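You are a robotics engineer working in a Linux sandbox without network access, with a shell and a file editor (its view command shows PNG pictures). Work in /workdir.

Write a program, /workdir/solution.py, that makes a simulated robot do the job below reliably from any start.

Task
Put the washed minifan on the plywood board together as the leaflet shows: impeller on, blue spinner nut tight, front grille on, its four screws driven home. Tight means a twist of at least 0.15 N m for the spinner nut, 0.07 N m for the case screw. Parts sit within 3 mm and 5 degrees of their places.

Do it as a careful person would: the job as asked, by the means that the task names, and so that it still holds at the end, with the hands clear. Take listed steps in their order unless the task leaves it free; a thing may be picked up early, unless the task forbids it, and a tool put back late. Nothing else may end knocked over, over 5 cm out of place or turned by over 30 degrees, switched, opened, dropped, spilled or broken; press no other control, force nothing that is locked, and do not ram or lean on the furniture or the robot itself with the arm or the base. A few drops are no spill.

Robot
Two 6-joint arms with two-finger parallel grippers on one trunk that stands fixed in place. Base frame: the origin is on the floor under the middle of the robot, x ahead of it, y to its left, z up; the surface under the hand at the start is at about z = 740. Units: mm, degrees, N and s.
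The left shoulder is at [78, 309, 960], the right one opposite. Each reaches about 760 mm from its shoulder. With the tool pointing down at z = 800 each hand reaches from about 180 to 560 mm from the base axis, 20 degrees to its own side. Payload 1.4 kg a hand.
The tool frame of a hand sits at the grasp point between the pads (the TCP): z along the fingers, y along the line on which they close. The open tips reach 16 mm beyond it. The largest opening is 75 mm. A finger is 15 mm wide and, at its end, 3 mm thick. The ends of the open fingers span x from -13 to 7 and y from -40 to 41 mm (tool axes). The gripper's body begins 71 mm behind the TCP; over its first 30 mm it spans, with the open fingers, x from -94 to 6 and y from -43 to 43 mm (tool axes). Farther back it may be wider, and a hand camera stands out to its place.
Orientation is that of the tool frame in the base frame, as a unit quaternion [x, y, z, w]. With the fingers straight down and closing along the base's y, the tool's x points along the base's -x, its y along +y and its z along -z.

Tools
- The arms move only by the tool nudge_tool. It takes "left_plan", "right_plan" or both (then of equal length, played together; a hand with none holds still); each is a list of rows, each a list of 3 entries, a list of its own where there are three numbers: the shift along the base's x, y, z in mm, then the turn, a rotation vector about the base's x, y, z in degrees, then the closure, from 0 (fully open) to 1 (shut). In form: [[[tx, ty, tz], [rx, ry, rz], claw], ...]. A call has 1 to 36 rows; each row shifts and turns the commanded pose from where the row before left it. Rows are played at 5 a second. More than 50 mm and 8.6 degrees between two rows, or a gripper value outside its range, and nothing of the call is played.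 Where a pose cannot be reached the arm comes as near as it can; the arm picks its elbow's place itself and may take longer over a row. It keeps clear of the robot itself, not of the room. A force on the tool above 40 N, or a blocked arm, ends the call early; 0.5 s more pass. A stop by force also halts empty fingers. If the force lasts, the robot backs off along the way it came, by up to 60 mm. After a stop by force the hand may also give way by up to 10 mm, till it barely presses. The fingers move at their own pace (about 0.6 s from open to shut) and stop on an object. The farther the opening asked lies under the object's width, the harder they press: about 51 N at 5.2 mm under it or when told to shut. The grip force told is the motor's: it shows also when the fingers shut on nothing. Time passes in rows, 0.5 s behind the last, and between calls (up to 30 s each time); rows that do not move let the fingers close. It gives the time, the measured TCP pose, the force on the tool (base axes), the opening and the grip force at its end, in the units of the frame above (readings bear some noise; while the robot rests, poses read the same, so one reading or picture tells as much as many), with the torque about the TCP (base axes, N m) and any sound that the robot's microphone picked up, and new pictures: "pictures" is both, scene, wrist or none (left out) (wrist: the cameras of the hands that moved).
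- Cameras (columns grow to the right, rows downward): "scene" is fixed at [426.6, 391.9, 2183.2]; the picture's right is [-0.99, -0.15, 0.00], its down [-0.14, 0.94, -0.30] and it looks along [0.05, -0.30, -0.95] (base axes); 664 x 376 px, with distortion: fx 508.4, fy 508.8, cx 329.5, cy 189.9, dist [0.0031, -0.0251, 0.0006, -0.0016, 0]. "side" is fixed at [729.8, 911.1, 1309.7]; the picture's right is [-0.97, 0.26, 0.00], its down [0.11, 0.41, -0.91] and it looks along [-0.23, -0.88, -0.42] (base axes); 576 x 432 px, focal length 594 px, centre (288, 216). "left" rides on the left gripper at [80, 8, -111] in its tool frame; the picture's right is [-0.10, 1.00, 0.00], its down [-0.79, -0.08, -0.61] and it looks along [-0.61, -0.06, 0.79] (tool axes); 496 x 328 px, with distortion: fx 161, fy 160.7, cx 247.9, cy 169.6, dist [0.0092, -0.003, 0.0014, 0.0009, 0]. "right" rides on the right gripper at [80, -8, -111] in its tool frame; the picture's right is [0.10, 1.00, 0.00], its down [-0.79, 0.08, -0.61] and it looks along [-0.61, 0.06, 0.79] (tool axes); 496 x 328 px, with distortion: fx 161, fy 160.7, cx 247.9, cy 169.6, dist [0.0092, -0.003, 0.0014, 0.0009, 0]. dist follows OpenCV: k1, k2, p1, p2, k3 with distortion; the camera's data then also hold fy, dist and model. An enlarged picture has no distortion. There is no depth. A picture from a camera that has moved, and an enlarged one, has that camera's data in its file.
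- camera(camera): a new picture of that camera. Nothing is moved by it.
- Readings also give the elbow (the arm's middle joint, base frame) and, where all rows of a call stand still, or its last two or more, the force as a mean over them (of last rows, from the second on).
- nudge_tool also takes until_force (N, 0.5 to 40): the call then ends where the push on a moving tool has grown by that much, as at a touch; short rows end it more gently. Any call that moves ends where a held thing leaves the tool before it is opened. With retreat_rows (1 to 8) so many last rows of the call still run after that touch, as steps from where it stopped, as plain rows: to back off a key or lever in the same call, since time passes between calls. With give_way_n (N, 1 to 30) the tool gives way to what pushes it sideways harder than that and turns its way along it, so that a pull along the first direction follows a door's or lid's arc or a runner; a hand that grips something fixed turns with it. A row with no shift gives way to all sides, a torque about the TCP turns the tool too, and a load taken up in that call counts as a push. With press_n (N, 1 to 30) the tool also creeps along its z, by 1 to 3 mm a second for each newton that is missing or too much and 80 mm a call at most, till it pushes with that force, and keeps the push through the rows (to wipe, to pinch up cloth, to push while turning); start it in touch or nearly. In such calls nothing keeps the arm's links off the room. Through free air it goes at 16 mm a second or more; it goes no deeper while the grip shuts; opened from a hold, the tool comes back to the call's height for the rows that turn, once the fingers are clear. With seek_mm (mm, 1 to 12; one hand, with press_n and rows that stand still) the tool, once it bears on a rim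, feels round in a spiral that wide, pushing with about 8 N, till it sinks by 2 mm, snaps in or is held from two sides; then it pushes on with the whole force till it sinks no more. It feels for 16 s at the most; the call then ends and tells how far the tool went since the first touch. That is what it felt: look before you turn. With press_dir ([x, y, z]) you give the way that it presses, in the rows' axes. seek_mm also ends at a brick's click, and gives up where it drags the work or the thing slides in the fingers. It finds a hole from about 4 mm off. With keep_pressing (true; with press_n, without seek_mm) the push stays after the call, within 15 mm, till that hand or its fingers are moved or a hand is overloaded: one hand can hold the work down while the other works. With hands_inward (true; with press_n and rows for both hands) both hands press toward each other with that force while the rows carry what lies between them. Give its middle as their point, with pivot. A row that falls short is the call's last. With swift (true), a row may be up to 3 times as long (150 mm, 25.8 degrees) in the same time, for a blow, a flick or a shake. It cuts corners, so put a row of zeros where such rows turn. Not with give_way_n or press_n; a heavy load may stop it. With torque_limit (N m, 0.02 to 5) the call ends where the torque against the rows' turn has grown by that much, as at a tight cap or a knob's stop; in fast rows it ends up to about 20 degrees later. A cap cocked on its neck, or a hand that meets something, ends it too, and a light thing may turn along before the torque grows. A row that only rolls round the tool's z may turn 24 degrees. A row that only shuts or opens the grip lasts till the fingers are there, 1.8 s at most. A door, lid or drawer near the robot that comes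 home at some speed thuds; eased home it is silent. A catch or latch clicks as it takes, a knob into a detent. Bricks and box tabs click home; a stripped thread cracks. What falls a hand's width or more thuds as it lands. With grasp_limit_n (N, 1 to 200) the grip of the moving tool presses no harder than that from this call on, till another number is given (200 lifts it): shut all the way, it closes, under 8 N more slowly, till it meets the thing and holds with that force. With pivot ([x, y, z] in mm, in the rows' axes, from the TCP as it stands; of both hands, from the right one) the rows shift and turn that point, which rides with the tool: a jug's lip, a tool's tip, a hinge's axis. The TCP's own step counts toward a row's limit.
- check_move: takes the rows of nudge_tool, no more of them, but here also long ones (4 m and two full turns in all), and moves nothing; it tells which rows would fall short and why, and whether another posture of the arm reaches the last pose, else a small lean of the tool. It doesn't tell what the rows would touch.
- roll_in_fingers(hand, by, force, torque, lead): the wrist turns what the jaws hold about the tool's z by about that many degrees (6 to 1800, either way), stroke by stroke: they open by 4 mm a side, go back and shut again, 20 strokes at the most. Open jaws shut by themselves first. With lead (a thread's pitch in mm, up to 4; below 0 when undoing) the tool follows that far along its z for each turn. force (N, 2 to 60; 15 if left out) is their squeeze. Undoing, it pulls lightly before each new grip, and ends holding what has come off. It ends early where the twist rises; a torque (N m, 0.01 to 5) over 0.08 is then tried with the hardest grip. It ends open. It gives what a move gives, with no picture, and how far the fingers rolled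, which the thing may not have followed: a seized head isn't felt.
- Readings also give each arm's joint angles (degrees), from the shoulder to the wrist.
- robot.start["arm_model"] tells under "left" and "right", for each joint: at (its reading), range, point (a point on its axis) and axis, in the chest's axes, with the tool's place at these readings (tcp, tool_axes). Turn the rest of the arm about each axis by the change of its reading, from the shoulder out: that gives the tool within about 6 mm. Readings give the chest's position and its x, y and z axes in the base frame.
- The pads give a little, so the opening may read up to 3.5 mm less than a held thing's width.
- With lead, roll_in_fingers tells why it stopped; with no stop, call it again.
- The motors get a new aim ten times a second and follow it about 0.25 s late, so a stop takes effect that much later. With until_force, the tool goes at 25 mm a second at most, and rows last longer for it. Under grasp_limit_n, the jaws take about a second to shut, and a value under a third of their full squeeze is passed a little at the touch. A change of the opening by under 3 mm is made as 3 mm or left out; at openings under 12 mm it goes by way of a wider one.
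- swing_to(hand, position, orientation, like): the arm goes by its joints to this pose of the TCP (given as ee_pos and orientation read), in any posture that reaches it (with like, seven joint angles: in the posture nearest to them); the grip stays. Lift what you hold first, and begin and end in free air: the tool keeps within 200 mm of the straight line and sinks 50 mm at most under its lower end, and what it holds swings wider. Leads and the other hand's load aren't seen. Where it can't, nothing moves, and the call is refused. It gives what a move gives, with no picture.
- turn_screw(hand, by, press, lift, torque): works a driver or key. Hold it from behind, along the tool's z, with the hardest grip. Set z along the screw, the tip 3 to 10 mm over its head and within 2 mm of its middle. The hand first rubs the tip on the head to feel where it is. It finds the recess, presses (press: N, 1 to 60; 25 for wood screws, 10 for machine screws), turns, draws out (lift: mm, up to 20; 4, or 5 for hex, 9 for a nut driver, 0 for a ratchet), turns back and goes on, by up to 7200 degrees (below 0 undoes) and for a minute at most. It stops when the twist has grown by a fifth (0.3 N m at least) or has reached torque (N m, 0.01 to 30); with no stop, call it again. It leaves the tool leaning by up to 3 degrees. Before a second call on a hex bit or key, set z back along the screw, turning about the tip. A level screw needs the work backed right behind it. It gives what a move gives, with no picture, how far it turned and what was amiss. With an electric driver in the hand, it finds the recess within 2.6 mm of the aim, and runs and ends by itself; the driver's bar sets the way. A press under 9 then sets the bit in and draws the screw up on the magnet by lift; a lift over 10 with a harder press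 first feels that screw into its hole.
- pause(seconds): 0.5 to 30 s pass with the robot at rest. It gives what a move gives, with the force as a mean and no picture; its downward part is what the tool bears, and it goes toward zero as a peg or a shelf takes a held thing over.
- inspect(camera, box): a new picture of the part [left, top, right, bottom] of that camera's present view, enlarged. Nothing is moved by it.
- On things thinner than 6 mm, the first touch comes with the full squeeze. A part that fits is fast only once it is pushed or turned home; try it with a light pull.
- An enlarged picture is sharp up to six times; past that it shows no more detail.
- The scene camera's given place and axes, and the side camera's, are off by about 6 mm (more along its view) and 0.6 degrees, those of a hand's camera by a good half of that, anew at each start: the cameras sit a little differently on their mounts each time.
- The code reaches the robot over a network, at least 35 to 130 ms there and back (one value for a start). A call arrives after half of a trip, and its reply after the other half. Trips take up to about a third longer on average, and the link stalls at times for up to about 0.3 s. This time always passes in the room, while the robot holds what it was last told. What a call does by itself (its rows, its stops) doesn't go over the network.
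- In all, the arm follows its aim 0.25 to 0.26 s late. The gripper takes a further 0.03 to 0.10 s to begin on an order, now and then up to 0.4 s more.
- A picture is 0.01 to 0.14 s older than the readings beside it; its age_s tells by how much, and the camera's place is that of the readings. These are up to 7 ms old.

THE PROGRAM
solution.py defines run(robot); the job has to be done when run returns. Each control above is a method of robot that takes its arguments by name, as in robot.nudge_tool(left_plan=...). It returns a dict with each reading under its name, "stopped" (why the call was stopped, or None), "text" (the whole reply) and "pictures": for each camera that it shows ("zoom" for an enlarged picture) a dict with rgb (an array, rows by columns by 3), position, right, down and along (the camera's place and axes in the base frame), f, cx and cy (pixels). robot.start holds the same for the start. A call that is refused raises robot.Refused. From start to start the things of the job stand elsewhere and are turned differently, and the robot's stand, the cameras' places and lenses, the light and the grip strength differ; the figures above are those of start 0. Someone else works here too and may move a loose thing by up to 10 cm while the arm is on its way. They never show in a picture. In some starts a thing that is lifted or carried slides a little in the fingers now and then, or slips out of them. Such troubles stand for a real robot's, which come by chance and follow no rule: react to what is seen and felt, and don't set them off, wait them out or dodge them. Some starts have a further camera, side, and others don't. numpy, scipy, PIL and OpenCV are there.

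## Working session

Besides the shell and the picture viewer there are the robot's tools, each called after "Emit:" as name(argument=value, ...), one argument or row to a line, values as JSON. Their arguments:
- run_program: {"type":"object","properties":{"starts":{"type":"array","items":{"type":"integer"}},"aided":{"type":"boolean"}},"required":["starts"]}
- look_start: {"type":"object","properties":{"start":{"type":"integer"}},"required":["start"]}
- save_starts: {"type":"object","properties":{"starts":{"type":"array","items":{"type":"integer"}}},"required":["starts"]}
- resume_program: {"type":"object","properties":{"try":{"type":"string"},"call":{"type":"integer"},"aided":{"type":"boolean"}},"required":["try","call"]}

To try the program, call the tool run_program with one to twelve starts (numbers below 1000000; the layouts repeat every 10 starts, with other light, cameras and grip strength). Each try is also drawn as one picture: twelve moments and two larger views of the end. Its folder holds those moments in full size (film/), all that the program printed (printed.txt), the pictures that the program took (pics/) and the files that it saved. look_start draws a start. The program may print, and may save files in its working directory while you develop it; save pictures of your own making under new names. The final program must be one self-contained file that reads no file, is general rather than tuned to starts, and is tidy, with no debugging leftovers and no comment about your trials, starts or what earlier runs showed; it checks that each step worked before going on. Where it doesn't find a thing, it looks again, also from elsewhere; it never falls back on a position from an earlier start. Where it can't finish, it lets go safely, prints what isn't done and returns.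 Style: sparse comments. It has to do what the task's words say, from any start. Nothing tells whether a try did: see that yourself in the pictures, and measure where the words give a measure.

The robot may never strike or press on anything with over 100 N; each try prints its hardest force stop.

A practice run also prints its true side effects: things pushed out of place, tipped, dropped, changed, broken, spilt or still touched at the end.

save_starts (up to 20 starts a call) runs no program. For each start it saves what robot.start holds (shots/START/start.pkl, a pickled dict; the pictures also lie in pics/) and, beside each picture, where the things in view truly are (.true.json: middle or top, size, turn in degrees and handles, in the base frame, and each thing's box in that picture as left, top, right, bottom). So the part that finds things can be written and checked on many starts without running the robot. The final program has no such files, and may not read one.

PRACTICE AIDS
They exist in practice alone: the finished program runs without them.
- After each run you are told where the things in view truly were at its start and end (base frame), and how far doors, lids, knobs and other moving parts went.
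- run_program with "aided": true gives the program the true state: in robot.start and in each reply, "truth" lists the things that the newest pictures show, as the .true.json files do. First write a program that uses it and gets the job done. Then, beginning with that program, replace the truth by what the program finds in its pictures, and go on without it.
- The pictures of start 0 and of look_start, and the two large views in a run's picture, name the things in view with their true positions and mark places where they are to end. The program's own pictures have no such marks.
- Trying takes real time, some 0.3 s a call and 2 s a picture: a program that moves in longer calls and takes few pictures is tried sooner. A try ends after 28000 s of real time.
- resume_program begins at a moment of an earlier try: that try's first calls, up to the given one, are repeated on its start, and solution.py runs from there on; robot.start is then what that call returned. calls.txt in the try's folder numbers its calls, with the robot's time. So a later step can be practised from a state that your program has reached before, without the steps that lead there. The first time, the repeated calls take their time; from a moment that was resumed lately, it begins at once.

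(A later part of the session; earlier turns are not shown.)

```bash
cd /workdir; cat dev/w.py; cat dev/e45.py; cat dev/mk.sh; wc runs/055_start*/log.txt; cat runs/055_start147/printed.txt | tail
```

```text
import sys,re
# w.py RUN from to [names]  -> watch lines
f=f'/workdir/runs/{sys.argv[1]}/log.txt'; a,b=sys.argv[2:4]; names=sys.argv[4].split(',') if len(sys.argv)>4 else None; on=a=='-'; n=0
for l in open(f):
    m=re.match(r'#(\d+)',l)
    if m: n=int(m[1])
    w=l.split()
    if on and (l.startswith('>>') and (not names or w[1] in names) or m and 'stopped' in l and 'torque' not in l or names and re.sub(r'f\d+_','f_',w[0]) in names):
        l=re.sub(r'(\d\.\d)\d+',r'\1',l) if not l.startswith('  ') else l
        print(n,re.sub(r'\.0\b','',re.sub(r'\[ +','[',re.sub(r' +',' ',l.rstrip())))[:330].replace('>> ',''))
    if l.startswith('>> '+a): on=True
    if l.startswith('>> '+b): break
_run = run
_travel = Hand.travel
LIMIT = [1e9]
def _dtravel(s, goal, height=80, gap=None):
    if s.reply['time'] > LIMIT[0] and not s.load: LIMIT[0] += 300; raise s.robot.Refused('time')
    return _travel(s, goal, height, gap)
Hand.travel = _dtravel
def drv(h): return [(at(inv(h.board), t['centre']), int(wrap(t['yaw'] - heading(h.board[:3, 0]))), t['tilt']) for t in LAST.get('cross screwdriver', [])]
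wrapf('take_driver', lambda r, h, p, seen, grip: (now(h), p.grip[2], r, h.gap, 'ends', at(inv(h.board) @ seen, [0 * Z, 205 * Z])[:, :2].ravel(), h.shot() and drv(h)))
_ground = Ground.__init__
def _kground(s, shot, frame, z, *a):
    _ground(s, shot, frame, z, *a); _n[0] += 1; keep(shot, 'g%03d_%d' % (_n[0], z))
Ground.__init__ = _kground
def _dtravel_drop(s, eye, share):
    s.load = d = Drive(s, eye, HOLES[2], HEAD_LOOSE)
    s.aim = s.reading; rows, _ = s.rows(s.aim, s.route(d.goal(18, 45), -RIM_HEIGHT), (30, 8)); n = len(rows)
    k = min(int(share), n - 4); rows = rows[:k] + [[a, b, 1 - 46 / 75] for a, b, c in rows[k:k + 3]]
    for first in range(0, len(rows), 36): s.take(s.robot.nudge_tool(**{s.side + '_plan': rows[first:first + 36]}))
    s.aim = s.reading; s.load = None; s.move(shift(z=30) @ s.pose, gap=58, rest=3); snap(s, 'drop_%d' % s.robot.n, None, 0)
    log('>> DROPPED at row', k, 'of', n, drv(s))
def run(robot):
    aided = 'truth' in robot.start; robot = Spy(robot)
    if not aided: return _run(robot)
    rng = np.random.default_rng(int(abs(sum(robot.start['pictures']['scene']['position'])) * 10))
    near = lambda name, p: any(norm(np.array(t['centre'][:2]) - p) < 3 for t in truth(robot.start).get(name, []))
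    LIMIT[0] = 720
    if near('fan impeller', (497, -250)):
        left, right = Hand(robot, "left"), Hand(robot, "right")
        try:
            draw_board(left, right); put_impeller(right); put_nut(left); put_grille(left, right); put_screws(right, left); LIMIT[0] = 770; drive_screws(right, left)
        except (Failed, robot.Refused) as e: print('ended', e)
        return
    left, right = Hand(robot, "left"), Hand(robot, "right")
    try:
        draw_board(left, right); right.park(); calibrate(left); put_grille(left, right); inspect_fan(right)
        if near('fan impeller', (614, -230)):
            put_screw(right, left, HOLES[0], iter(farthest_first(right, HOLDERS)), 0); drive_screw(right, left, HOLES[0]); print('driven', int(right.reply['time'])); return
        fetch_driver(right)
        for row in (6, 8, 10, 12, 9, 14, 11, 16, 13, 18, 15):
            _dtravel_drop(right, left, row + rng.integers(0, 2)); fetch_driver(right); print(row, 'ok', int(right.reply['time']), end='; ')
    except (Failed, robot.Refused) as e: print('ended', e)
#!/bin/bash
cd /workdir; cat src/*.py dev/hooks.py "$@" > solution.py; python3 -m py_compile solution.py
   695  15292  83679 runs/055_start145/log.txt
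   635  13113  73530 runs/055_start147/log.txt
   433   9233  52059 runs/055_start150/log.txt
   225   4656  26320 runs/055_start151/log.txt
   542  12245  67917 runs/055_start152/log.txt
   426  10944  58992 runs/055_start153/log.txt
   381   8384  46657 runs/055_start154/log.txt
   260   5784  32013 runs/055_start156/log.txt
   436   9479  52898 runs/055_start158/log.txt
   241   5088  28735 runs/055_start159/log.txt
  4274  94218 522800 total
ended time
```

```bash
cd /workdir; python3 dev/w.py 055_start147 - zzz | tail -90 | cut -c1-260; cat src/i_drive.py
```

```text
225 take_driver t289 157 True 32.4 ends [171.9 110.8 355 19.1] [(array([264.2, 49.1, -46.8]), 157, 9)]
230 sight_tip None [([590, -13, 846], -88, 0)]
234 sight_tip (array([-1, 0.2 , 0.2]), array([40.8, -6.7 , 1.7])) [([590, -13, 846], -88, 0)]
238 sight_tip (array([0.3, 0, 0.8]), array([38.9, -1.8, -0.5])) [([590, -13, 846], -88, 0)]
238 correct 41.4 [45.5 -0.7 12.2] [156.6 -3.3 31.2] [-0.9 0. -0.2 ]
238 aim t298 [-76.1 76.1] top 15.7 spot 14.3 [45.5 -0.7 12.2] tilt 11.9 [156.6 -3.3 31.2] [([590, -13, 846], -88, 0)]
241 sight_tip (array([0.3, 0.1 , 0.7]), array([4.3, 3.6, -1.9 ])) [([590, -13, 846], -88, 0)]
241 correct 1.3 [-0 -0.1 6.8] [156.7 -4.4 30.4] [-0.9 0. -0.2 ]
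243 land t316 [0.6 -1.3 -3.8] 10.3 0
244 turn 15 [3.5 -4.1 -4.3] leads [-2.3 -2.3 -2.3 -1.3] tip 0.3 tw 0 10.4 32.4 55.2
245 turn -15 [6.3 -4.8 -4.3] leads [-2. -2. -2.3 -1.3] tip -0.1 tw 0 7.2 32.4 55.8
246 turn -44 [3.7 -4.9 -3] leads [-2.4 -2. -2.3 -1.3] tip 0.1 tw 0 7.9 32.4 55.4
247 sight_tip (array([0.3, 0.1 , 0.9]), array([0.2, -1.2, -0.2])) [([590, -13, 846], -115, 0)]
247 correct 0.9 [0.3 -1 6.7] [156.8 -3.6 30.1 ] [-0.9 0. -0.2 ]
249 land t325 [2.3 0.1 -3.5] 9.8 -0
250 turn 15 [3.6 -4 -4.2] leads [-2.8 -2.4 -2.7 -1.2] tip 0.1 tw 0 10.1 32.4 55
251 turn -14 [5.9 -4.9 -4.4] leads [-3 -2.6 -2.7 -1.2] tip 0 tw 0 8.9 32.4 54.6
252 turn -44 [2.4 -5.4 -2.8] leads [-3 -2.6 -2.7 -1.2] tip -0 tw 0 8.4 32.4 55.1
253 sight_tip (array([0.3, 0.2, 1. ]), array([-0.4, -0.9, 0.5])) [([590, -13, 846], -147, 0)]
253 correct 0.4 [0.9 0.5 5] [156.9 -3.3 29.7] [-0.9 0. -0.2 ]
255 land t334 [3.4 0.8 -5.1] 10.9 -0
256 turn 15 [6 -2. -5.2] leads [-3.9 -3.5 -3.7 -2] tip 0 tw 0 8.7 32.4 54.6
257 turn -14 [6.2 -5.4 -5.9] leads [-3.4 -2.9 -3.7 -2] tip -0.2 tw 0 8 32.4 54.8
258 turn -44 [5. -5.8 -4.9] leads [-3.6 -2.9 -3.7 -2] tip 0 tw 0 9 32.4 54.4
259 sight_tip (array([0.2, 0.2, 0.9]), array([-0.8, -1, 0.9])) [([590, -13, 846], 138, 0)]
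259 correct 0.4 [-0.3 -0.6 4.5 ] [157 -3.2 29.3] [-0.9 0. -0.2 ]
261 land t342 [1.8 0.3 -3.1] 10.1 -0
262 strokes t344 False
264 sight_tip (array([-0.6, -0.1, 0.1]), array([-2.8, 0.8, 1.2 ])) [([590, -13, 846], 138, 0)]
268 sight_tip (array([-0.6, 1.2, 0.4]), array([1.7, 1.3, -0.7])) [([590, -13, 846], 138, 0)]
268 correct 3.4 [-1.7 -0.7 13.5] [154.4 -1.7 31.1] [-0.9 -0 -0.2 ]
268 aim t344 [-76.1 76.1] top 13.8 spot 13.7 [-1.7 -0.7 13.5] tilt 0.6 [154.4 -1.7 31.1] [([590, -13, 846], 138, 0)]
272 in_hand screwdriver True [154.5 0.3 29.8 ] [-0.9 -0 -0.1]
284 lay t376 screwdriver
289 search t386 screwdriver [509.9 -343.3 763.7] on board [266.2 64. -77.1 ] -130.7 [('cross scr', [([504, -339, 784], 53, 12)])]
302 seize t400 screwdriver True 32.4 [136.9 1 70.6]
302 take_driver t400 157 True 32.4 ends [176 111.3 357.4 16.2 ] [(array([266, 54.7, -42.8]), 156, 10)]
307 sight_tip None [([590, -13, 846], 138, 0)]
311 sight_tip (array([-0.8, 0.3, 0.3]), array([39.9 , -4.3 , 4.1])) [([590, -13, 846], 138, 0)]
315 sight_tip (array([-0.7, 1.3, 0.1]), array([38.6 , 3.7, -1.5])) [([590, -13, 846], 138, 0)]
315 correct 41.1 [45.6 3.5 12.7] [156.8 -6.6 35.4] [-0.9 0 -0.2]
315 aim t409 [-76.1 76.1] top 13.7 spot 13.7 [45.6 3.5 12.7] tilt 12.4 [156.8 -6.6 35.4] [([590, -13, 846], 138, 0)]
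318 sight_tip (array([-0.7, 1.3, 0.1]), array([-2, -3.7, 2.3 ])) [([590, -13, 846], 138, 0)]
318 correct 1.7 [-0.3 -1.9 4.3] [157.1 -5.5 34] [-0.9 0 -0.2]
320 sight_tip (array([-0.7, 1.3, 0.1]), array([-2.3, -1.6 , 2.1])) [([590, -13, 846], 138, 0)]
320 correct 0.3 [-0.6 -0.4 5.5] [157.2 -5.7 33.7] [-0.9 0 -0.2]
322 land t429 [6.7 -7.3 -11.8] 7 0
323 strokes t430 False
325 sight_tip (array([-0.5, 0.1, 0.7]), array([-5.2, 1.5, 2.8])) [([590, -13, 846], 138, 0)]
329 sight_tip (array([-0.8, 1.5, 0.2]), array([2.7, 1.9, -0])) [([590, -13, 846], 138, 0)]
329 correct 6.9 [-4.5 -2.8 16.8] [151.7 -2.7 36.6] [-0.9 -0. -0.2]
329 aim t430 [-76.1 76.1] top 13.9 spot 13.7 [-4.5 -2.8 16.8] tilt 1.4 [151.7 -2.7 36.6] [([590, -13, 846], 138, 0)]
333 in_hand screwdriver True [151.5 -0.6 36.9] [-0.9 -0. -0.2]
345 lay t463 screwdriver
350 search t472 screwdriver [511 -343.7 763.6] on board [266.4 65.1 -77.1] -132.8 [('cross scr', [([505, -339, 783], 51, 12)])]
362 seize t486 screwdriver True 31.6 [137.3 1.1 71]
362 take_driver t486 157 True 31.6 ends [178 115.8 355.7 14] [(array([264.9 , 59.5, -35.8]), 153, 12)]
367 sight_tip None [([590, -13, 846], 138, 0)]
371 sight_tip None [([590, -13, 846], 138, 0)]
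371 aim FAILED the screwdriver's tip is not to be seen over the hole
376 in_hand screwdriver True [138.4 2.5 71.1] [-0.9 -0 -0.4 ]
385 lay t527 screwdriver
390 search t537 screwdriver [515.8 -340.6 763.9] on board [262.3 69.1 -76.8] -135 [('cross scr', [([510, -336, 783], 49, 11)])]
403 seize t552 screwdriver True 31.6 [137 -0 72.5 ]
403 take_driver t552 157 True 31.6 ends [175.8 123. 349.6 14.7 ] [(array([263.9, 59.3, -44.8]), 151, 13)]
408 sight_tip None [([590, -13, 846], 138, 0)]
412 sight_tip None [([590, -13, 846], 138, 0)]
412 aim FAILED the screwdriver's tip is not to be seen over the hole
417 in_hand screwdriver True [138.4 1.4 70.3] [-0.9 -0 -0.4 ]
425 lay t592 screwdriver
430 search t601 screwdriver [522.3 -336.9 764.6] on board [257.2 74.5 -76.2] -135 [('cross scr', [([518, -334, 783], 47, 15)])]
440 seize t606 screwdriver False 58.1 None
440 take_driver t606 157 False 58.1 ends [170.7 128.5 344.5 20.1] [(array([255.3, 69.6, -57.8]), 150, 15)]
447 search t612 screwdriver [522.5 -337.7 764.6 ] on board [257.9 74.9 -76.2] -135.1 [('cross scr', [([518, -334, 783], 47, 15)])]
466 seize t626 screwdriver True 32 [-156.8 0.2 8.4]
466 take_driver t626 157 True 32 ends [171.6 129 345.1 20.2] [(array([254.8, 67.5, -38.8]), 151, 11)]
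468 in_hand screwdriver True [-156.8 -1.7 6.7 ] [1. 0 -0]
476 lay t636 screwdriver
481 search t642 screwdriver [510.1 -345.4 763.4] on board [268.3 64.6 -77.3] -126.8 [('cross scr', [([504, -341, 782], 57, 11)])]
494 seize t658 screwdriver True 32 [138 -0 70.3]
494 take_driver t658 157 True 32 ends [175 105.7 362.5 23.1] [(array([266.5, 56.8, -45.8]), 159, 9)]
499 sight_tip None [([590, -13, 846], 138, 0)]
503 sight_tip None [([590, -13, 846], 138, 0)]
503 aim FAILED the screwdriver's tip is not to be seen over the hole
507 in_hand screwdriver True [139 2.7 70.1] [-0.9 -0 -0.4 ]
515 lay t697 screwdriver
520 search t706 screwdriver [514.5 -338.2 763.7] on board [260.3 67.3 -77] -127.8 [('cross scr', [([509, -334, 783], 56, 11)])]
533 seize t721 screwdriver True 32.4 [139.1 -0 70.6]
533 take_driver t721 157 True 32.4 ends [167.7 109.9 353.8 24.3 ] [(array([259, 58.2, -44.8]), 158, 9)]
538 sight_tip None [([590, -13, 846], 138, 0)]


# ---------------------------------------------------------------- driving
# The wrist cannot stand over the long driver, so the hand holds it from the side and swings round the screw.

HOVER, SCREW_PITCH, PUSH, SCREW_TWIST = 4.5, 0.7, 10, 0.22
STEPS = np.array([-45, -15, 15, 45])
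DRIVING_GRIP = lying_grip(DRIVER, 180, DRIVER_LEAN - 90)


class Drive(Guided):
    """The screwdriver at work on one screw. Heights are the tip's over the head."""

    def __init__(self, hand, eye, hole, height):
        super().__init__(hand, eye, DRIVER, hole, height)
        self.leads, self.top = np.full(len(STEPS), -0.5), self.spot.copy()

    def sight_tip(self):
        """From where the eye is: its ray, the top of the screw's head and the driver's pose, in the fan's frame."""
        shot = self.eye.shot(at(self.seen, self.hole + 60 * Z), 60)
        for wider in (1, 3):
            doubt = carried(wider ** 2 * spread(4, 4, 3, 2, 2, 0.1), shift(z=-DRIVER_REACH))
            tip = Fit(shot, driver_tip, self.seen @ self.tip(), doubt, 18 * wider)
            if tip.score > 0.58:
                break
        shot.hide(at(tip.pose, [p + z * Z for p in circle(3.5) for z in (2, 40)]))
        top = Fit(shot, head_on_ear, self.seen @ pose(self.spot - SCREW * Z), spread(1.5, 1.5, 2, 0.5, 0.5, 0.1), 6)
        if top.score < 0.48 or tip.score < 0.55:
            return None
        top, tip, camera = (inv(self.seen) @ T for T in (top.pose, tip.pose, shot.camera))
        return unit(tip[:3, 3] - camera[:3, 3]), at(top, SCREW * Z), tip

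    def aim(self):
        """Measures from two sides how the driver stands over the screw, and where the top of its head is."""
        rays, tops, tips = zip(self.sight_from(FRONT_VIEWS), self.sight_from(SIDE_VIEWS))
        axis = unit(np.cross(*(np.cross(ray, T[:3, 2]) for ray, T in zip(rays, tips))))
        self.correct(rays, [T[:3, 3] - top for T, top in zip(tips, tops)], 20, axis * np.sign(axis[2]))
        self.top = crossing(rays, tops)

    def shifted(self):
        """Whether the driver has swung or slid so far in the fingers that it needs a new grip."""
        return (abs(offset(DRIVER.rest, DRIVING_GRIP(DRIVER.rest) @ self.held)[:3]) > (25, 25, 13)).any()

    def laying(self, place):
        """The wrist leans no farther than it did to take the driver, and the board swings that back in the fingers."""
        T = DRIVING_GRIP(place)
        T = pose(at(place, DRIVER.grip) - at(T @ self.held, DRIVER.grip)) @ T
        return min(T, super().laying(place), key=lambda T: T[2, 2])

    def descent(self):
        return [self.goal(HOVER + z, 45) for z in (5, 2, 0.5, 0)]

    def hover(self):
        """Brings the tip over the recess: the arm tells its height, and one picture the rest. False if that won't do."""
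        for _ in range(4):
            ray, top, tip = self.sight_tip() or self.sight_from(SIDE_VIEWS)
            if self.correct([ray], [tip[:3, 3] - top], (2, 1, 0.3)) > 3.5:
                break
            self.hand.catch_up(0.6)
            if norm(self.place()[:2]) < 1.4:
                return True
            self.hand.move(self.goal(HOVER + 5, 45), *self.descent())
        return False

    def pressed(self, T, share):
        return self.hand.pushing(T, self.held[:3, 3], -share * PUSH * Z)

    def seated(self, swing, share=1.0):
        lead = np.interp(swing, STEPS, self.leads) * unit(self.ahead(swing) - Z)
        return self.pressed(self.goal(-3 * share, swing, share * lead), share)

    def ease(self):
        """Learns from the tipping moment in the fingers how far to lead the tip, so that it is pushed straight down."""
        tipping = self.hand.moment @ self.hand.pose[:3, 1] + 0.03
        self.leads = np.clip(self.leads - 3 * tipping * (STEPS < self.swing() + 25), -7, 4)

    def land(self):
        """Sets the tip into the recess and presses on it. Returns how high it then stands."""
        self.hand.move(self.goal(2, 45), self.goal(0, 45), *(self.seated(45, share) for share in (0.1, 0.4, 1)))
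        return self.place()[2]

    def turn(self, end, **how):
        self.hand.move(*arc(8, self.swing(), end, self.seated), pace=(30, 8.5), **how)
        self.ease()

    def stroke(self):
        """A quarter turn in steps. True if the screw has come tight."""
        self.ease()
        for end in STEPS[-2::-1]:
            self.turn(end)
            if self.hand.twist > 0.13:
                return self.draw_tight(self.turn, SCREW_TWIST)
        return False

    def lift(self, *onward):
        """Draws the tip out of the recess and swings back."""
        swing, place = self.swing(), self.place()
        out = self.pressed(self.goal(0, swing, place), 0.4), self.goal(2, swing, place), self.goal(5, swing, place * (X + Y))
        self.hand.move(*out, *arc(19, swing - 1, 45, lambda a: self.goal(12, a)), *onward, pace=(50, 20), swift=True)

    def strokes(self, count):
        """Turns the screw on for as long as the tip lands as deep as before. True once it is tight."""
        self.hand.catch_up(1)
        self.hand.move(self.goal(12, 45), *self.descent(), grasp_limit_n=200)
        lowest, highest = -6.5, 1
        for left in reversed(range(count)):
            if not self.hover():
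                break
            z = self.land()
            landed = lowest < z < highest
            tight = landed and self.stroke()
            self.spot[2] = max(self.spot[2] - landed * SCREW_PITCH / 4, HEAD_HOME)
            if tight or not landed or not left:
                self.lift()
                return tight
            lowest, highest = z - 1.8, z + 1.3
            self.lift(*self.descent())
        self.hand.move(self.goal(12, 45))
        return False

    def idles(self):
        """Whether the screw has been turned and turned without going down."""
        return self.spot[2] <= HEAD_HOME and self.top[2] > HEAD_LOOSE - 0.5

    def run_down(self):
        """Drives the screw, with the driver measured anew every few strokes. True once it is tight and home."""
        self.hand.travel(self.goal(18, 45), -RIM_HEIGHT)
        self.aim()
        tight = 0
        for _ in range(14):
            tight = tight + 1 if self.strokes(8) else 0
            self.aim()
            if tight and self.top[2] < HEAD_HOME + 1.4 * tight:
                return True
            if tight > 1 or self.shifted() or self.idles():
                break
        return False


def take_driver(hand, part, seen, grip):
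    """Takes the screwdriver up, and draws it out level if it has fallen under the fan's rim or ears."""
    points, ways = at(inv(hand.board) @ seen, np.linspace(0 * Z, DRIVER.hull[-1], 21)), [0 * Z]
    room = lambda way: min(np.hypot(*(points + way - point).T[:2]).min() - radius for point, radius, *_ in SOLIDS[len(PEGS):])
    while room(ways[-1]) < 25 and len(ways) < 12:
        ways.append(max(ways[-1] + circle(10), key=room))
    if not take(hand, part, seen, grip, 200):
        return False
    hand.move(*(kept_off_trunk(pose(hand.board[:3, :3] @ way) @ hand.pose) for way in ways[1:]), pace=(5, 4))
    return True


def gets_at(hand, part, grip):
    return hand.leeway([grip, shift(z=35) @ grip], part.opening, FIXTURE[len(PEGS):]) > 0 and comes_down(hand, grip)


def move_driver(hand, seen, places):
    """Moves the screwdriver to the first of the places to which a grip leads, or to one where it can be taken either way round."""
    crosswise = free_places(hand, DRIVER, inv(hand.board) @ seen, lying_grip(DRIVER, 0, 0), lying_grip(DRIVER, 180, 0))
    for part, choice in zip((DRIVER, *DRIVER_BY_SHAFT), tee(chain(places, crosswise), 3)):
        grips = [lying_grip(part, turn, lean) for lean in (0, 20, -10, 35, -20, 45) for turn in (0, 180)]
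        grips = sorted((grip for grip in grips if gets_at(hand, part, grip(seen))), key=lambda grip: off_trunk(grip(seen)) < 30)
        for place in choice if grips else ():
            for grip in (grip for grip in grips if comes_down(hand, grip(hand.board @ place))):
                if take_driver(hand, part, seen, grip):
                    hand.load.lay(place)
                return
    raise Failed("the screwdriver lies out of reach")


def fetch_driver(hand):
    """Takes the screwdriver firmly by the grip for driving, after laying it handier for that if need be."""
    for _ in range(8):
        seen = search(hand, DRIVER)
        if hand.room(DRIVING_GRIP(seen)) <= 5 or not gets_at(hand, DRIVER, DRIVING_GRIP(seen)):
            move_driver(hand, seen, free_places(hand, DRIVER, inv(hand.board) @ seen, DRIVING_GRIP))
        elif take_driver(hand, DRIVER, seen, DRIVING_GRIP):
            return
    raise Failed("the screwdriver could not be picked up")


def drive_screw(hand, eye, hole):
    """Drives one screw, with a new grip on the driver where the old one fails. A screw that does not bite is set anew."""
    height = HEAD_LOOSE
    for _ in range(7):
        if not hand.load:
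            fetch_driver(hand)
        hand.load = drive = Drive(hand, eye, hole, height)
        with suppress(Failed):
            if drive.run_down():
                return eye.park()
        eye.park()
        drive.lay()
        height = drive.spot[2]
        if drive.idles():
            height = HEAD_LOOSE
            reset_screw(hand, eye, hole, drive.top)
    raise Failed("a screw does not go home")


def drive_screws(hand, eye):
    for hole in HOLES[[2, 0, 3, 1]]:
        drive_screw(hand, eye, hole)


def return_driver(hand):
    """Lays the screwdriver where it was first taken from."""
    home = hand.homes.get(DRIVER.name)
    for _ in range(4):
        if home is None:
            return
        seen = search(hand, DRIVER)
        miss = inv(hand.board @ home) @ seen
        if norm(at(miss, DRIVER.middle) - DRIVER.middle) < 18 and between(miss[:3, 2], Z) < 12:
            return
        move_driver(hand, seen, [home])
    raise Failed("the screwdriver is not back in its place")
```

```bash
cd /workdir; cat src/h_screws.py; cat dev/watch.py
```

```text
# ---------------------------------------------------------------- the screws

HEAD_LOOSE, HEAD_HOME = 14.3, 10.0
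FRONT_VIEWS = (400, 30, 30, 35), (400, 30, 20, 35), (400, 30, 40, 35)
SIDE_VIEWS = (420, 30, -40, 45), (440, 30, -30, 45), (420, 30, -50, 40)
LOW_VIEWS = (340, 40, -35, 40), (360, 40, -20, 35)
SCREW_LOOKOUTS = (190, -70), (60, -170), (190, 80), (320, -170), (-160, -110), (-160, 80)
LYING_WAYS = [spin(a) @ ON_ITS_SIDE for a in range(0, 360, 15)]
SETTING_GRIP = lying_grip(LYING_SCREW, 180, -18)


def crossing(rays, points, pull=0):
    """The point nearest to the lines through the points along the rays, if a weight may pull it toward zero."""
    across = [np.eye(3) - np.outer(ray, ray) for ray in rays]
    return np.linalg.solve(sum(across) + pull, sum(P @ p for P, p in zip(across, points)))


class Guided(Load):
    """A load whose tip is brought to one of the holes under the eye of the other hand."""

    def __init__(self, hand, eye, part, hole, height):
        super().__init__(hand, part, hand.load.held, hand.load.source, hole + height * Z)
        self.eye, self.hole, self.seen = eye, hole, eye.board

    def tip(self):
        return inv(self.frame) @ self.hand.pose @ self.held

    def sight_from(self, views):
        """What sight_tip finds from the first of the views that shows the tip."""
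        for view in views:
            if holds(self.hand, self.part) and look_from(self.eye, at(self.eye.board, self.hole + 40 * Z), *view):
                seen = sight(self.eye)
                self.seen = self.eye.board if seen is None else seen
                found = self.sight_tip()
                if found:
                    return found
        raise Failed(f"the {self.part.name}'s tip is not to be seen over the hole")

    def correct(self, rays, places, deviations, axis=None):
        """Takes in the lines on which the tip was seen, given how far off it may be ahead, aside and up. Returns how far it was."""
        ahead, tip = self.ahead(self.swing()), self.tip()
        pull = np.array([ahead, np.cross(Z, ahead), Z]).T * 0.6 / deviations
        way = crossing(rays, [place - self.place() for place in places], pull @ pull.T)
        tilt = 0 * Z if axis is None else np.degrees(np.cross(tip[:3, 2], axis))
        self.held = inv(self.hand.pose) @ self.frame @ pose(tip[:3, 3] + way, rot(tilt) @ tip[:3, :3])
        return norm(way)


class Insertion(Guided):
    """A screw on its way into its hole."""

    def __init__(self, hand, eye, hole):
        super().__init__(hand, eye, UPRIGHT_SCREW, hole, HEAD_LOOSE - SCREW)
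        along_pads = spin(heading(self.held[1, :3]) - 90)
        self.held, self.source = self.held @ along_pads, self.source @ along_pads
        self.ear = pose(hole, rot(Z * heading(hole)))
        self.flat = (inv(self.held) @ hand.mount)[2, 3] < 20

    def find_tip(self, hand, fan):
        """A hand's ray to the tip and the screw's pose, in the fan's frame as the ear under the screw gives it."""
        shot = hand.shot(at(fan @ self.tip(), 3 * Z), 21)
        shot.hide_gripper(fan @ inv(self.frame) @ self.hand.pose, self.hand.gap)
        tip = Fit(shot, shank, fan @ self.tip(), carried(spread(3, 1.2, 2, 1, 6, 0.1), shift(z=-15)), 9)
        shot.hide(at(tip.pose, [p + z * Z for p in circle(3.2) for z in (0.5, SCREW)]))
        under = Fit(shot, ear, fan @ self.ear, spread(1.5, 0.1), 3)
        if tip.score < 0.65 or under.score < 0.55 or tip.count < 12:
            return None
        tip, camera = (self.ear @ inv(under.pose) @ T for T in (tip.pose, shot.camera))
        return unit(tip[:3, 3] - camera[:3, 3]), tip

    def sight_tip(self):
        return self.find_tip(self.eye, self.seen)

    def sights(self, watched):
        """The tip as both cameras see it. A hand that lies flat cannot see the ear, and the eye then looks twice."""
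        if not self.flat:
            return [watched and self.sight_tip() or self.sight_from(LOW_VIEWS + SIDE_VIEWS), self.find_tip(self.hand, self.frame)]
        sights = [self.sight_from(LOW_VIEWS + SIDE_VIEWS)]
        with suppress(Failed):
            sights.append(self.sight_from(FRONT_VIEWS))
        return sights

    def hover(self, swing, watched):
        """Brings the tip over the hole. It comes from above each time, so that the joints lag as they will on the way in."""
        for _ in range(5):
            self.hand.move(*(self.goal(z, swing) for z in (20.5, 17.5, 15.5, 14.5)))
            if not watched:
                self.sight_fan()
            rays, tips = zip(*filter(None, self.sights(watched)))
            axis = tips[np.argmin(abs(np.dot(rays, self.ahead(swing))))][:3, 2]
            askew = between(axis, self.tip()[:3, 2]) > 6
            self.correct(rays, [T[:3, 3] - self.spot for T in tips], (4, 1.5, 3), axis if askew else None)
            self.hand.catch_up(0.7)
            if norm(self.place()[:2]) < 0.7 and not askew:
                return
            watched = True

    def feel_in(self, swing):
        """Draws the tip to and fro across the hole under a light push."""
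        star = [circle(3)[k] for k in (0, 6, 8, 2, 4, 10)] + [0 * Z]
        pushed = [self.hand.pushing(self.goal(-1.5, swing, p), self.held[:3, 3], -3 * Z) for p in star]
        self.hand.move(*pushed, self.goal(-1.5, swing), pace=(3, 2), rest=1)

    def set_in(self):
        """True once the tip has sunk into the thread's mouth, past the top of the boss."""
        hand, swings = self.hand, sorted(range(-45, 76, 15), key=lambda a: abs(a - 35 * self.flat))
        swing = next((a for a in swings if comes_down(hand, self.goal(0, a))), None)
        if swing is None or hand.travel(self.goal(25, swing), -RIM_HEIGHT):
            return False
        for attempt, passed in enumerate((0.9, 1.0, 1.1, 1.3, 1.5)):
            self.hover(swing, attempt > 0)
            hand.move(self.goal(-2, swing), pace=(2, 2), rest=1)
            if self.place()[2] > 0:
                self.feel_in(swing)
            if self.place()[2] < passed:
                return holds(hand, self.part)
        return False


def farthest_first(hand, points):
    return sorted(map(tuple, points), key=lambda p: -norm(at(hand.board, p) - hand.base))


def take_standing(hand, part, seen, hole):
    grip = upright_grip(hand, part, seen, at(hand.board, hole), least=26)
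    return grip is not None and take(hand, part, seen, grip, 200)


def take_set(hand, top, hole):
    return top is not None and take_standing(hand, SET_SCREW, hand.board @ pose(top - SCREW * Z), hole)


def screw_near(hand, point, reach):
    """The best fit of a screw that lies or stands near a point of the board's frame, and its middle in that frame."""
    rests = LYING_WAYS if point[2] > 0 else [*LYING_WAYS, np.eye(4), ON_ITS_HEAD]
    fit = silhouette(hand, [hand.board @ shift(*point[:2], ground_under(point)) @ T for T in rests], reach)
    return fit, at(inv(hand.board) @ fit.pose, MID_SCREW)


def steel_round(hand, x, y):
    """Looks over the ground round a spot, tile by tile. Returns the places that look like a screw, the likeliest first."""
    if not look_from(hand, at(hand.board, (x, y, -RIM_HEIGHT)), 360, 5):
        return []
    sight(hand)
    found = [screw_near(hand, np.array([x + dx, y + dy, -RIM_HEIGHT]), 80) for dx, dy in product((-80, 0, 80), repeat=2)]
    found = [screw_near(hand, point, 16) for fit, point in found if fit.score > 0.5]
    points = [point for fit, point in sorted(found, key=lambda item: -item[0].score) if fit.score > 0.53]
    return [p for k, p in enumerate(points) if all(norm(p - other) > 10 for other in points[:k])]


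def screws_at(hand, points):
    """Yields the pose of a screw for each of the points at which a close look shows one."""
    views = cycle([(280, 5, 0), (280, 20, 35), (280, 20, -35)])
    for point in points:
        for view in islice(views, 3):
            if look_from(hand, at(hand.board, point), *view):
                sight(hand)
                fit, _ = screw_near(hand, point, 20)
                if fit.score > 0.56:
                    yield fit.pose
                    break


def fallen_screws(hand):
    return screws_at(hand, (point for spot in SCREW_LOOKOUTS for point in steel_round(hand, *spot)))


def stray_grips(hand, seen, misses):
    """The yaw, lean and opening of each grip that gets at a fallen screw: roomy and square ones first, more mixed after each miss."""
    grips = []
    for yaw, lean in product(heading(seen[:3, 2]) + np.arange(0, 360, 15), (-30, -15, 0, 15, 32, 48)):
        T = level_grip(STRAY_SCREW, yaw, lean)(seen)
        askew, way_in = abs(T[:3, 1] @ seen[:3, 2]), [T @ shift(z=-back) for back in (110, 70, 45, 25, 10, 0)]
        if askew < 0.9 and hand.room(T) > 2:
            opening, on_board = 20 + 14 * askew, inv(hand.board) @ way_in
            room = min(finger_room(on_board, opening), finger_room(on_board[-1:], 8) + 4)
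            leeway = hand.leeway([shift(z=35) @ way_in[0], *way_in], opening, FIXTURE) + 2.5  # the hulls are that much too large
            if room > -3 and leeway > 0:
                awkward = 5 * askew ** 2 + abs(lean + 10) / 20 + T[:3, 0] @ seen[:3, 2] + 2 * max(1 - room, 0)
                grips.append((awkward - min(room, leeway, 9) + np.random.normal(0, 0.3 + misses), yaw, lean, opening))
    return [grip[1:] for grip in sorted(grips)]


def lay_handy(hand, seen, lean):
    """Lays a fallen screw on free wood, where it can be taken anew. One that stood is leant over till it topples."""
    if abs(seen[2, 2]) < 0.7:
        grip = lying_grip(STRAY_SCREW, 180 * (hand.load.held[0, 2] < 0), lean)
    else:
        grip = lying_grip(STRAY_SCREW, *((180, 48) if lean < 8 else (0, -30)))
    handy = shift(260, -15, -RIM_HEIGHT) @ spin(90) @ ON_ITS_SIDE
    place = next(free_places(hand, STRAY_SCREW, handy, grip, SETTING_GRIP), handy)
    hand.load = Load(hand, STRAY_SCREW, inv(grip(place)) @ place, place)
    hand.load.lay()


def move_screw(hand, seen, misses):
    """Takes a fallen screw by any grip, coming in along the fingers, and lays it handier. False if that fails."""
    for yaw, lean, opening in stray_grips(hand, seen, misses):
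        grip = level_grip(STRAY_SCREW, yaw, lean)
        far, near = (grip(seen) @ shift(z=-back) for back in (110, 35))
        if hand.can(far, grip(seen)):
            hand.travel(far, gap=opening)
            taken = not hand.move(near, pace=(12, 4), rest=1) and seize(hand, STRAY_SCREW, seen, grip, 200, -far[:3, 2])
            hand.move(far, pace=(10, 4))
            if taken:
                lay_handy(hand, seen, lean)
            return taken
    return False


def take_fallen(hand, seen, hole, misses):
    """Takes a fallen screw so that it can be stood in the hole, or else lays it handier for that. False if neither works."""
    grip = seen[2, 2] > 0.7 and upright_grip(hand, UPRIGHT_SCREW, seen, at(hand.board, hole), least=26)
    if grip:
        return take(hand, UPRIGHT_SCREW, seen, grip, 200)
    if abs(seen[2, 2]) < 0.7 and hand.room(SETTING_GRIP(seen)) > 5 and comes_down(hand, SETTING_GRIP(seen)):
        return take(hand, LYING_SCREW, seen, SETTING_GRIP, 200)
    return move_screw(hand, seen, misses)


def clear_ear(hand, hole):
    """If a screw lies on the ear of this empty hole, moves it to the board."""
    for misses in range(4):
        seen = next(screws_at(hand, [hole + EAR_TOP * Z]), None)
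        if seen is None or move_screw(hand, seen, misses):
            return


def fetch_screw(hand, holders, hole):
    """Takes a screw from the next holder that has one, or else one that has fallen.

    One that is picked up lying can be stood only in the holes on the hand's side, so these give theirs to the others.
    """
    for holder in islice(holders, 2 * len(HOLDERS)):
        if take_standing(hand, STANDING_SCREW, hand.board @ pose(holder + (STANDING - SCREW) * Z), hole):
            return
    if any(take_standing(hand, PERCHED_SCREW, hand.board @ pose(holder), hole) for holder in HOLDERS):
        return
    if hole[0] < 0 and any(take_set(hand, top, hole) for other, top in sorted(find_heads(hand).items()) if other[0] > 0):
        return
    for _ in range(5):
        if not any(take_fallen(hand, seen, hole, k) for k, seen in enumerate(fallen_screws(hand))) or hand.load:
            break
    if not hand.load:
        raise Failed("a fallen screw could not be picked up")


def stand_screw(hand, eye, hole):
    """Stands the held screw in the hole, or puts it back. True if it went in."""
    hand.load = Insertion(hand, eye, hole)
    try:
        went_in = hand.load.set_in()
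    except Failed:
        went_in = False
    if went_in:
        hand.release(13.5)
    eye.park()
    if not went_in:
        hand.load.lay()
    return went_in


def find_heads(hand):
    """For each hole, where a head stands at it in the fan's frame, as seen from several sides, or None."""
    lines = {tuple(hole): [] for hole in HOLES}
    for view, aside in enumerate((-40, 0, 40, 20, -20)):
        if view > 2 and min(map(len, lines.values())) > 1:
            break
        fan = inspect_fan(hand, (310, 25 if aside else 5, aside))
        for hole, found in lines.items():
            guess = fan @ pose(hole + (HEAD_LOOSE - SCREW) * Z)
            seen = look(hand, SET_SCREW, guess, spread(2.5, 2.5, 2, 0.5, 0.5, 0.1), 6, strict=True)
            if seen is not None:
                top, eye = at(inv(fan), [at(seen, SCREW * Z), at(hand.pose, hand.mount[:3, 3])])
                found.append((unit(top - eye), top))
    proud = lambda found: len(found) > 1 and crossing(*zip(*found))[2] > HEAD_HOME
    return {hole: np.mean(found, 0)[1] if proud(found) else None for hole, found in lines.items()}


def put_screw(hand, eye, hole, holders, again):
    for attempt in range(4):
        if attempt or again:
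            clear_ear(hand, hole)
        fetch_screw(hand, holders, hole)
        if stand_screw(hand, eye, hole) or find_heads(hand)[tuple(hole)] is not None:
            return


def reset_screw(hand, eye, hole, top):
    """Takes a screw that has missed the thread, by where the top of its head is, and stands it in the hole anew."""
    if take_set(hand, top, hole):
        stand_screw(hand, eye, hole)


def put_screws(hand, eye):
    inspect_fan(hand)
    holders, wrong = cycle(farthest_first(hand, HOLDERS)), dict.fromkeys(map(tuple, HOLES))
    for again, play in enumerate((2.6, 2.8, 2.8, 3.0, 3.2, 3.5)):
        for hole in farthest_first(hand, wrong):
            with suppress(Failed):
                if wrong[hole] is None:
                    put_screw(hand, eye, np.array(hole), holders, again)
                else:
                    reset_screw(hand, eye, np.array(hole), wrong[hole])
            empty(hand)
        wrong = {hole: top for hole, top in find_heads(hand).items() if top is None or norm(top - hole - HEAD_LOOSE * Z) > play}
        if not wrong:
            return
    raise Failed(f"{len(wrong)} of the screws could not be stood in the holes")
def wrapf(name, show, owner=None):
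    f = getattr(owner, name) if owner else globals()[name]
    def g(*a, **k):
        try: r = f(*a, **k)
        except Failed as e: log('>>', name, 'FAILED', e); raise
        try: log('>>', name, *show(r, *a, **k))
        except Exception as e: log('>> showerr', name, repr(e))
        return r
    g.__name__ = name
    setattr(owner, name, g) if owner else globals().__setitem__(name, g)
LAST = {}
_getattr = Spy.__getattr__
def _ga(s, k):
    f = _getattr(s, k)
    if k not in ('inspect', 'camera'): return f
    def g(**kw):
        o = f(**kw); LAST.update(truth(o)); return o
    return g
Spy.__getattr__ = _ga
def tr(*names): return [(n[:9], [(t['centre'], t['yaw'], t['tilt']) for t in LAST.get(n, [])]) for n in names]
def trs(p): return [(t['centre'], t['yaw'], t['tilt']) for t in LAST.get('case screw', []) if norm((np.array(t['centre']) - p)[:2]) < 25]
TRUE = {'impeller': 'fan impeller', 'spinner nut': 'spinner nut', 'grille': 'front grille', 'screw': 'case screw', 'screwdriver': 'cross screwdriver'}
now = lambda h: 't%.0f' % h.robot.last.get('time', h.reply['time'])
wrapf('slide_board', lambda r, h, way: (now(h), way, h.board[:3, 3], heading(h.board[:3, 0]), tr('motor cage')))
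wrapf('calibrate', lambda r, h: (now(h), h.side, h.bias, h.board[:3, 3], tr('motor cage')))
wrapf('search', lambda r, h, p, *f: (now(h), p.name, at(r, p.middle), 'on board', at(inv(h.board) @ r, p.middle), heading(r[:3, 2]), tr(TRUE[p.name])))
wrapf('seize', lambda r, h, p, *a: (now(h), p.name, r, h.gap, h.load and h.load.held[:3, 3]))
wrapf('set_on', lambda r, s, *a: (now(s.hand), s.part.name, r, s.place(), 'tilt', between((s.hand.pose @ s.held)[:3, 2], Z)), Load)
wrapf('in_hand', lambda r, s: (s.part.name, r, s.held[:3, 3], s.held[:3, 2]), Load)
wrapf('lay', lambda r, s, *a: (now(s.hand), s.part.name), Load)
wrapf('draw_tight', lambda r, s, *a: (now(s.hand), r, s.swing(), s.hand.twist, s.place()), Load)
wrapf('run_nut_down', lambda r, s: (now(s.hand), r, s.place()))
wrapf('on_shaft', lambda r, h, p, z: (now(h), p.name, r[1], r[0] is not None and offset(h.board @ shift(z=z), r[0]), tr(TRUE[p.name], 'motor cage')))
wrapf('on_cage', lambda r, h: (now(h), r[1], r[0] is not None and offset(h.board, r[0]), tr('front grille', 'motor cage')))
wrapf('find_heads', lambda r, h: (now(h), [(None if t is None else t - k, trs(at(h.board, k))) for k, t in (h.shot() and r).items()]))
wrapf('aim', lambda r, s: (now(s.hand), s.hole[:2], 'top %.2f spot %.2f' % (s.top[2], s.spot[2]), s.place(), 'tilt %.1f' % between(s.tip()[:3, 2], Z), s.held[:3, 3], trs(at(s.hand.board, s.hole))), Drive)
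wrapf('sight_tip', lambda r, s: (r and (r[1] - s.spot, r[2][:3, 3] - r[1] - s.place()), trs(at(s.hand.board, s.hole))), Drive)
wrapf('land', lambda r, s: (now(s.hand), s.place(), s.hand.force[2], s.hand.twist), Drive)
wrapf('turn', lambda r, s, *a, **k: ('%.0f' % s.swing(), s.place(), 'leads', s.leads, 'tip %.2f' % (s.hand.moment @ s.hand.pose[:3, 1]), 'tw', s.hand.twist, s.hand.force[2], s.hand.gap, s.hand.reply[s.hand.side + '_grasp_force']), Drive)
def rel(s):
    c = (LAST.get('motor cage') or LAST.get('front grille'))[0]; y = heading(s.hand.board[:3, 0]); B = pose((*c['centre'][:2], 841), rot(Z * (y + wrap(c['yaw'] - y, 90))))
    return [(at(inv(B), t['centre']) - s.hole, t['yaw'], t['tilt']) for t in LAST.get('case screw', []) if norm((at(inv(B), t['centre']) - s.hole)[:2]) < 25]
wrapf('find_tip', lambda r, s, h, fan: (h.side, r and (r[0], r[1][:3, 3] - s.spot, r[1][:3, 2]), 'arm', s.place(), 'TRUE', rel(s)), Insertion)
wrapf('correct', lambda r, s, *a: ('%.2f' % r, s.place(), s.held[:3, 3], s.held[:3, 2]), Guided)
wrapf('hover', lambda r, s, *a: (now(s.hand), s.place()), Insertion)
wrapf('feel_in', lambda r, s, *a: (now(s.hand), s.place(), s.hand.force), Insertion)
_feel = Insertion.feel_in
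def _lfeel(s, *a):
    s.hand.shot(at(s.frame, s.spot), 20)
    try: log('>> landed', s.place(), s.hand.force, rel(s))
    except Exception: log('>> landed', s.place(), s.hand.force)
    return _feel(s, *a)
Insertion.feel_in = _lfeel
wrapf('set_in', lambda r, s: (now(s.hand), r, s.hole[:2], s.place(), s.hand.force, s.hand.shot() and rel(s)), Insertion)
wrapf('stand_screw', lambda r, h, e, hole: (now(h), r, h.shot() and trs(at(h.board, hole))))
def loose(h): return [(at(inv(h.board), t['centre']), t['tilt']) for t in LAST.get('case screw', []) if t['centre'][2] < 771 or t['tilt'] > 10]
wrapf('steel_round', lambda r, h, x, y: (now(h), x, y, r, 'TRUE', h.shot() and loose(h)))
wrapf('stray_grips', lambda r, h, seen, k: (k, len(r), [(int(wrap(y - heading(seen[:3, 2]))), l, int(o)) for y, l, o in r[:4]]))
wrapf("move_screw", lambda r, h, seen, k: (now(h), r, 'TRUE', h.shot() and loose(h)))
wrapf('take_fallen', lambda r, h, seen, hole, k: (now(h), r, bool(h.load), at(inv(h.board) @ seen, MID_SCREW), '%.1f' % seen[2, 2]))
wrapf('find_again', lambda r, h: (now(h), h.board[:3, 3]))
wrapf('strokes', lambda r, s, n: (now(s.hand), r), Drive)
wrapf('drive_screw', lambda r, h, e, hole: (now(h), hole, trs(at(h.board, hole))))
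for _k in ('draw_board', 'put_impeller', 'put_nut', 'put_grille', 'put_screws', 'drive_screws', 'return_driver', 'return_board'):
    wrapf(_k, lambda r, *h: (now(h[0]), 'call', h[0].robot.n))
_run = run
```

```bash
cd /workdir; ls runs/055_start147 | head -80; ls runs/055_start147 | wc -l; ls runs/055_start147/pics | tail -60; awk '/^#220 /,/^#243 /' runs/055_start147/log.txt | cut -c1-250
```

```text
calls.txt
f002_cage.pkl
f003_cage.pkl
f004_cage.pkl
f005_cage.pkl
f006_cage.pkl
f007_cage.pkl
f009_open_fingers.pkl
f010_cage.pkl
f011_cage.pkl
f012_cage.pkl
f013_holders.pkl
f014_holders.pkl
f015_cage.pkl
f016_open_fingers.pkl
f017_cage.pkl
f018_cage.pkl
f019_cage.pkl
f021_grille.pkl
f022_grille.pkl
f023_grille.pkl
f024_grille.pkl
f025_grille.pkl
f026_grille.pkl
f027_grille.pkl
f028_grille.pkl
f029_grille.pkl
f030_grille.pkl
f031_grille.pkl
f032_grille.pkl
f033_grille.pkl
f034_cage.pkl
f035_grille.pkl
f036_grille.pkl
f037_screw_in_holder.pkl
f038_screw_in_holder.pkl
f039_grille.pkl
f040_grille.pkl
f041_shank.pkl
f042_ear.pkl
f043_shank.pkl
f044_ear.pkl
f045_shank.pkl
f046_ear.pkl
f047_shank.pkl
f048_ear.pkl
f049_shank.pkl
f050_ear.pkl
f051_shank.pkl
f052_ear.pkl
f053_shank.pkl
f054_ear.pkl
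f055_shank.pkl
f056_ear.pkl
f057_shank.pkl
f058_ear.pkl
f059_shank.pkl
f060_ear.pkl
f062_screwdriver.pkl
f063_screwdriver.pkl
f064_screwdriver.pkl
f065_screwdriver.pkl
f066_screwdriver.pkl
f068_screwdriver.pkl
f069_screwdriver.pkl
f070_screwdriver.pkl
f071_screwdriver.pkl
f072_grille.pkl
f073_driver_tip.pkl
f074_driver_tip.pkl
f075_head_on_ear.pkl
f076_grille.pkl
f077_driver_tip.pkl
f078_driver_tip.pkl
f079_head_on_ear.pkl
f080_screwdriver.pkl
f082_screwdriver.pkl
f083_screwdriver.pkl
f084_screwdriver.pkl
f085_screwdriver.pkl
209
457_zoom.json
457_zoom.png
458_zoom.json
458_zoom.png
462_zoom.json
462_zoom.png
473_zoom.json
473_zoom.png
476_zoom.json
476_zoom.png
486_zoom.json
486_zoom.png
487_zoom.json
487_zoom.png
490_zoom.json
490_zoom.png
493_zoom.json
493_zoom.png
503_zoom.json
503_zoom.png
509_zoom.json
509_zoom.png
512_zoom.json
512_zoom.png
514_zoom.json
514_zoom.png
525_zoom.json
525_zoom.png
528_zoom.json
528_zoom.png
531_zoom.json
531_zoom.png
538_zoom.json
538_zoom.png
541_zoom.json
541_zoom.png
547_zoom.json
547_zoom.png
548_zoom.json
548_zoom.png
551_zoom.json
551_zoom.png
552_zoom.json
552_zoom.png
555_zoom.json
555_zoom.png
566_zoom.json
566_zoom.png
569_zoom.json
569_zoom.png
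572_zoom.json
572_zoom.png
579_zoom.json
579_zoom.png
582_zoom.json
582_zoom.png
587_zoom.json
587_zoom.png
588_zoom.json
588_zoom.png
#220 settle t283.9 r at [311.51  38.79 -69.58] err [5.05 0.49 6.18] [ 0.72 -1.24 -0.09] F [ 1.4 -2.5  7.8] M [0.12, 0.22, 0.07] gap 57.7 0.0  
#221 settle t284.7 r at [311.24  37.69 -70.84] err [4.05 0.99 4.88] [ 0.81 -1.01 -0.56] F [-2.4 -3.3 12.5] M [0.16, 0.26, 0.08] gap 57.7 0.1  
#222 settle t285.4 r at [311.37  37.81 -69.56] err [4.1  0.87 1.11] [ 0.19 -0.82 -0.48] F [ 3.3 -2.4  6.5] M [0.14, 0.15, 0.02] gap 57.7 0.1  
    f086_screwdriver score 0.67 n 110 off [ 0.88 -1.01  0.97  0.04  0.13  0.02] 0.1s
#224 seize t287.0 r at [310.51  34.32 -69.86] err [0.9  2.47 1.01] [ 0.36 -0.02  0.03] F [-0.2 -0.5  6.7] M [0.08, -0.15, -0.03] gap 32.4 56.1  
#225 seize t288.8 r at [313.7   25.96 -54.88] err [ -8.85  -1.04 -10.01] [-1.76  2.49  0.16] F [ 0.6 -0.9 -1.7] M [-0.01, -0.02, 0.02] gap 32.4 55.7  
>> seize t289 screwdriver True 32.4 [138.46  -1.23  68.36]
#225 take_driver t288.8 r at [313.7   25.96 -54.88] err [ -8.85  -1.04 -10.01] [-1.76  2.49  0.16] F [ 0.6 -0.9 -1.7] M [-0.01, -0.02, 0.02] gap 32.4 55.7  
>> take_driver t289 157.0 True 32.4 ends [171.91 110.88 355.06  19.14] [(array([264.25,  49.16, -46.82]), 157, 9)]
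#228 travel t297.7 r at [-63.27  76.82 182.98] err [ 0.82 -2.74 -3.12] [-0.43  0.67  0.01] F [ 2.5  0.4 -0.3] M [-0.01, 0.02, 0.01] gap 32.4 55.0  
#230 travel t302.6 l at [ -93.57 -183.13  192.01] err [ 0.01 -2.19 -0.48] [-0.09  0.39 -0.67] F [ 0.9 -1.   0. ] M [-0.04, 0.01, -0.01] gap 74.9 0.0  
    f087_grille score 0.84 n 234 off [ 0.12 -0.66  0.54 -0.14 -0.19 -0.06] 0.1s
    f088_driver_tip score 0.43 n 60 off [-11.47  -6.49   2.14  -1.32   2.12   0.  ] 0.1s
    f089_driver_tip score 0.48 n 65 off [-48.84  -0.8   -3.43  -0.25  13.49   0.  ] 0.7s
    f090_head_on_ear score 0.72 n 80 off [-0.85 -0.03  0.32  0.12  0.05  0.  ] 0.1s
>> sight_tip None [([590.0, -13.0, 846.0], -88.0, 0)]
#234 travel t305.8 l at [-140.04 -143.97  228.91] err [ 1.72  0.27 -0.76] [ 0.22 -0.21  0.39] F [-1.   0.5 -1.1] M [0.05, 0.0, 0.02] gap 74.9 0.1  
    f091_grille score 0.87 n 231 off [ 0.51 -0.15 -0.42  0.17  0.01  0.09] 0.1s
    f092_driver_tip score 0.29 n 61 off [-1.36  2.1  -0.68  0.43  0.83  0.  ] 0.1s
    f093_driver_tip score 0.62 n 66 off [-40.21   3.45   1.54   1.58  11.45  -0.  ] 0.8s
    f094_head_on_ear score 0.81 n 80 off [-1.    0.24  0.28  0.1  -0.03  0.  ] 0.1s
>> sight_tip (array([-1.01,  0.2 ,  0.28]), array([40.82, -6.7 ,  1.74])) [([590.0, -13.0, 846.0], -88.0, 0)]
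#238 travel t310.8 l at [-350.99    8.24  226.01] err [-2.88  1.59  2.06] [0.26 0.43 0.21] F [-3.2  0.6 -1.6] M [0.0, 0.02, 0.02] gap 74.9 0.1  
    f095_grille score 0.83 n 212 off [ 0.25 -2.07 -4.16 -0.01  0.39 -0.3 ] 0.1s
    f096_driver_tip score 0.25 n 71 off [-6.   16.03 -1.04  3.19  1.08 -0.  ] 0.2s
    f097_driver_tip score 0.78 n 64 off [-39.35  -1.19  -0.13   0.86  10.43  -0.  ] 0.7s
    f098_head_on_ear score 0.74 n 80 off [ 0.38  0.09  0.81  0.07 -0.11  0.  ] 0.1s
>> sight_tip (array([0.34, 0.06, 0.81]), array([38.98, -1.88, -0.52])) [([590.0, -13.0, 846.0], -88.0, 0)]
>> correct 41.42 [45.5  -0.72 12.27] [156.68  -3.39  31.23] [-0.98  0.   -0.2 ]
>> aim t298 [-76.1  76.1] top 15.71 spot 14.30 [45.5  -0.72 12.27] tilt 11.9 [156.68  -3.39  31.23] [([590.0, -13.0, 846.0], -88.0, 0)]
#241 strokes t313.8 r at [-77.1   72.55 180.83] err [-0.44  0.94  2.22] [ 0.02  0.2  -0.19] F [-0.5 -0.5 -0.4] M [-0.01, 0.0, 0.0] gap 32.4 55.2  
    f099_driver_tip score 0.64 n 82 off [-4.37 -4.12 -1.1  -0.89  1.13 -0.  ] 0.2s
    f100_head_on_ear score 0.74 n 80 off [ 0.38  0.11  0.79  0.05 -0.11  0.  ] 0.1s
>> sight_tip (array([0.35, 0.1 , 0.79]), array([ 4.34,  3.65, -1.9 ])) [([590.0, -13.0, 846.0], -88.0, 0)]
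>> correct 1.32 [-0.03 -0.17  6.87] [156.7   -4.47  30.47] [-0.98  0.   -0.2 ]
#243 land t315.7 r at [-76.12  71.68 170.09] err [ 7.1   6.45 28.69] [ 3.38 -6.53  1.86] F [ 0.  -1.4 10.3] M [-0.2, 0.15, 0.0] gap 32.4 55.3  
```

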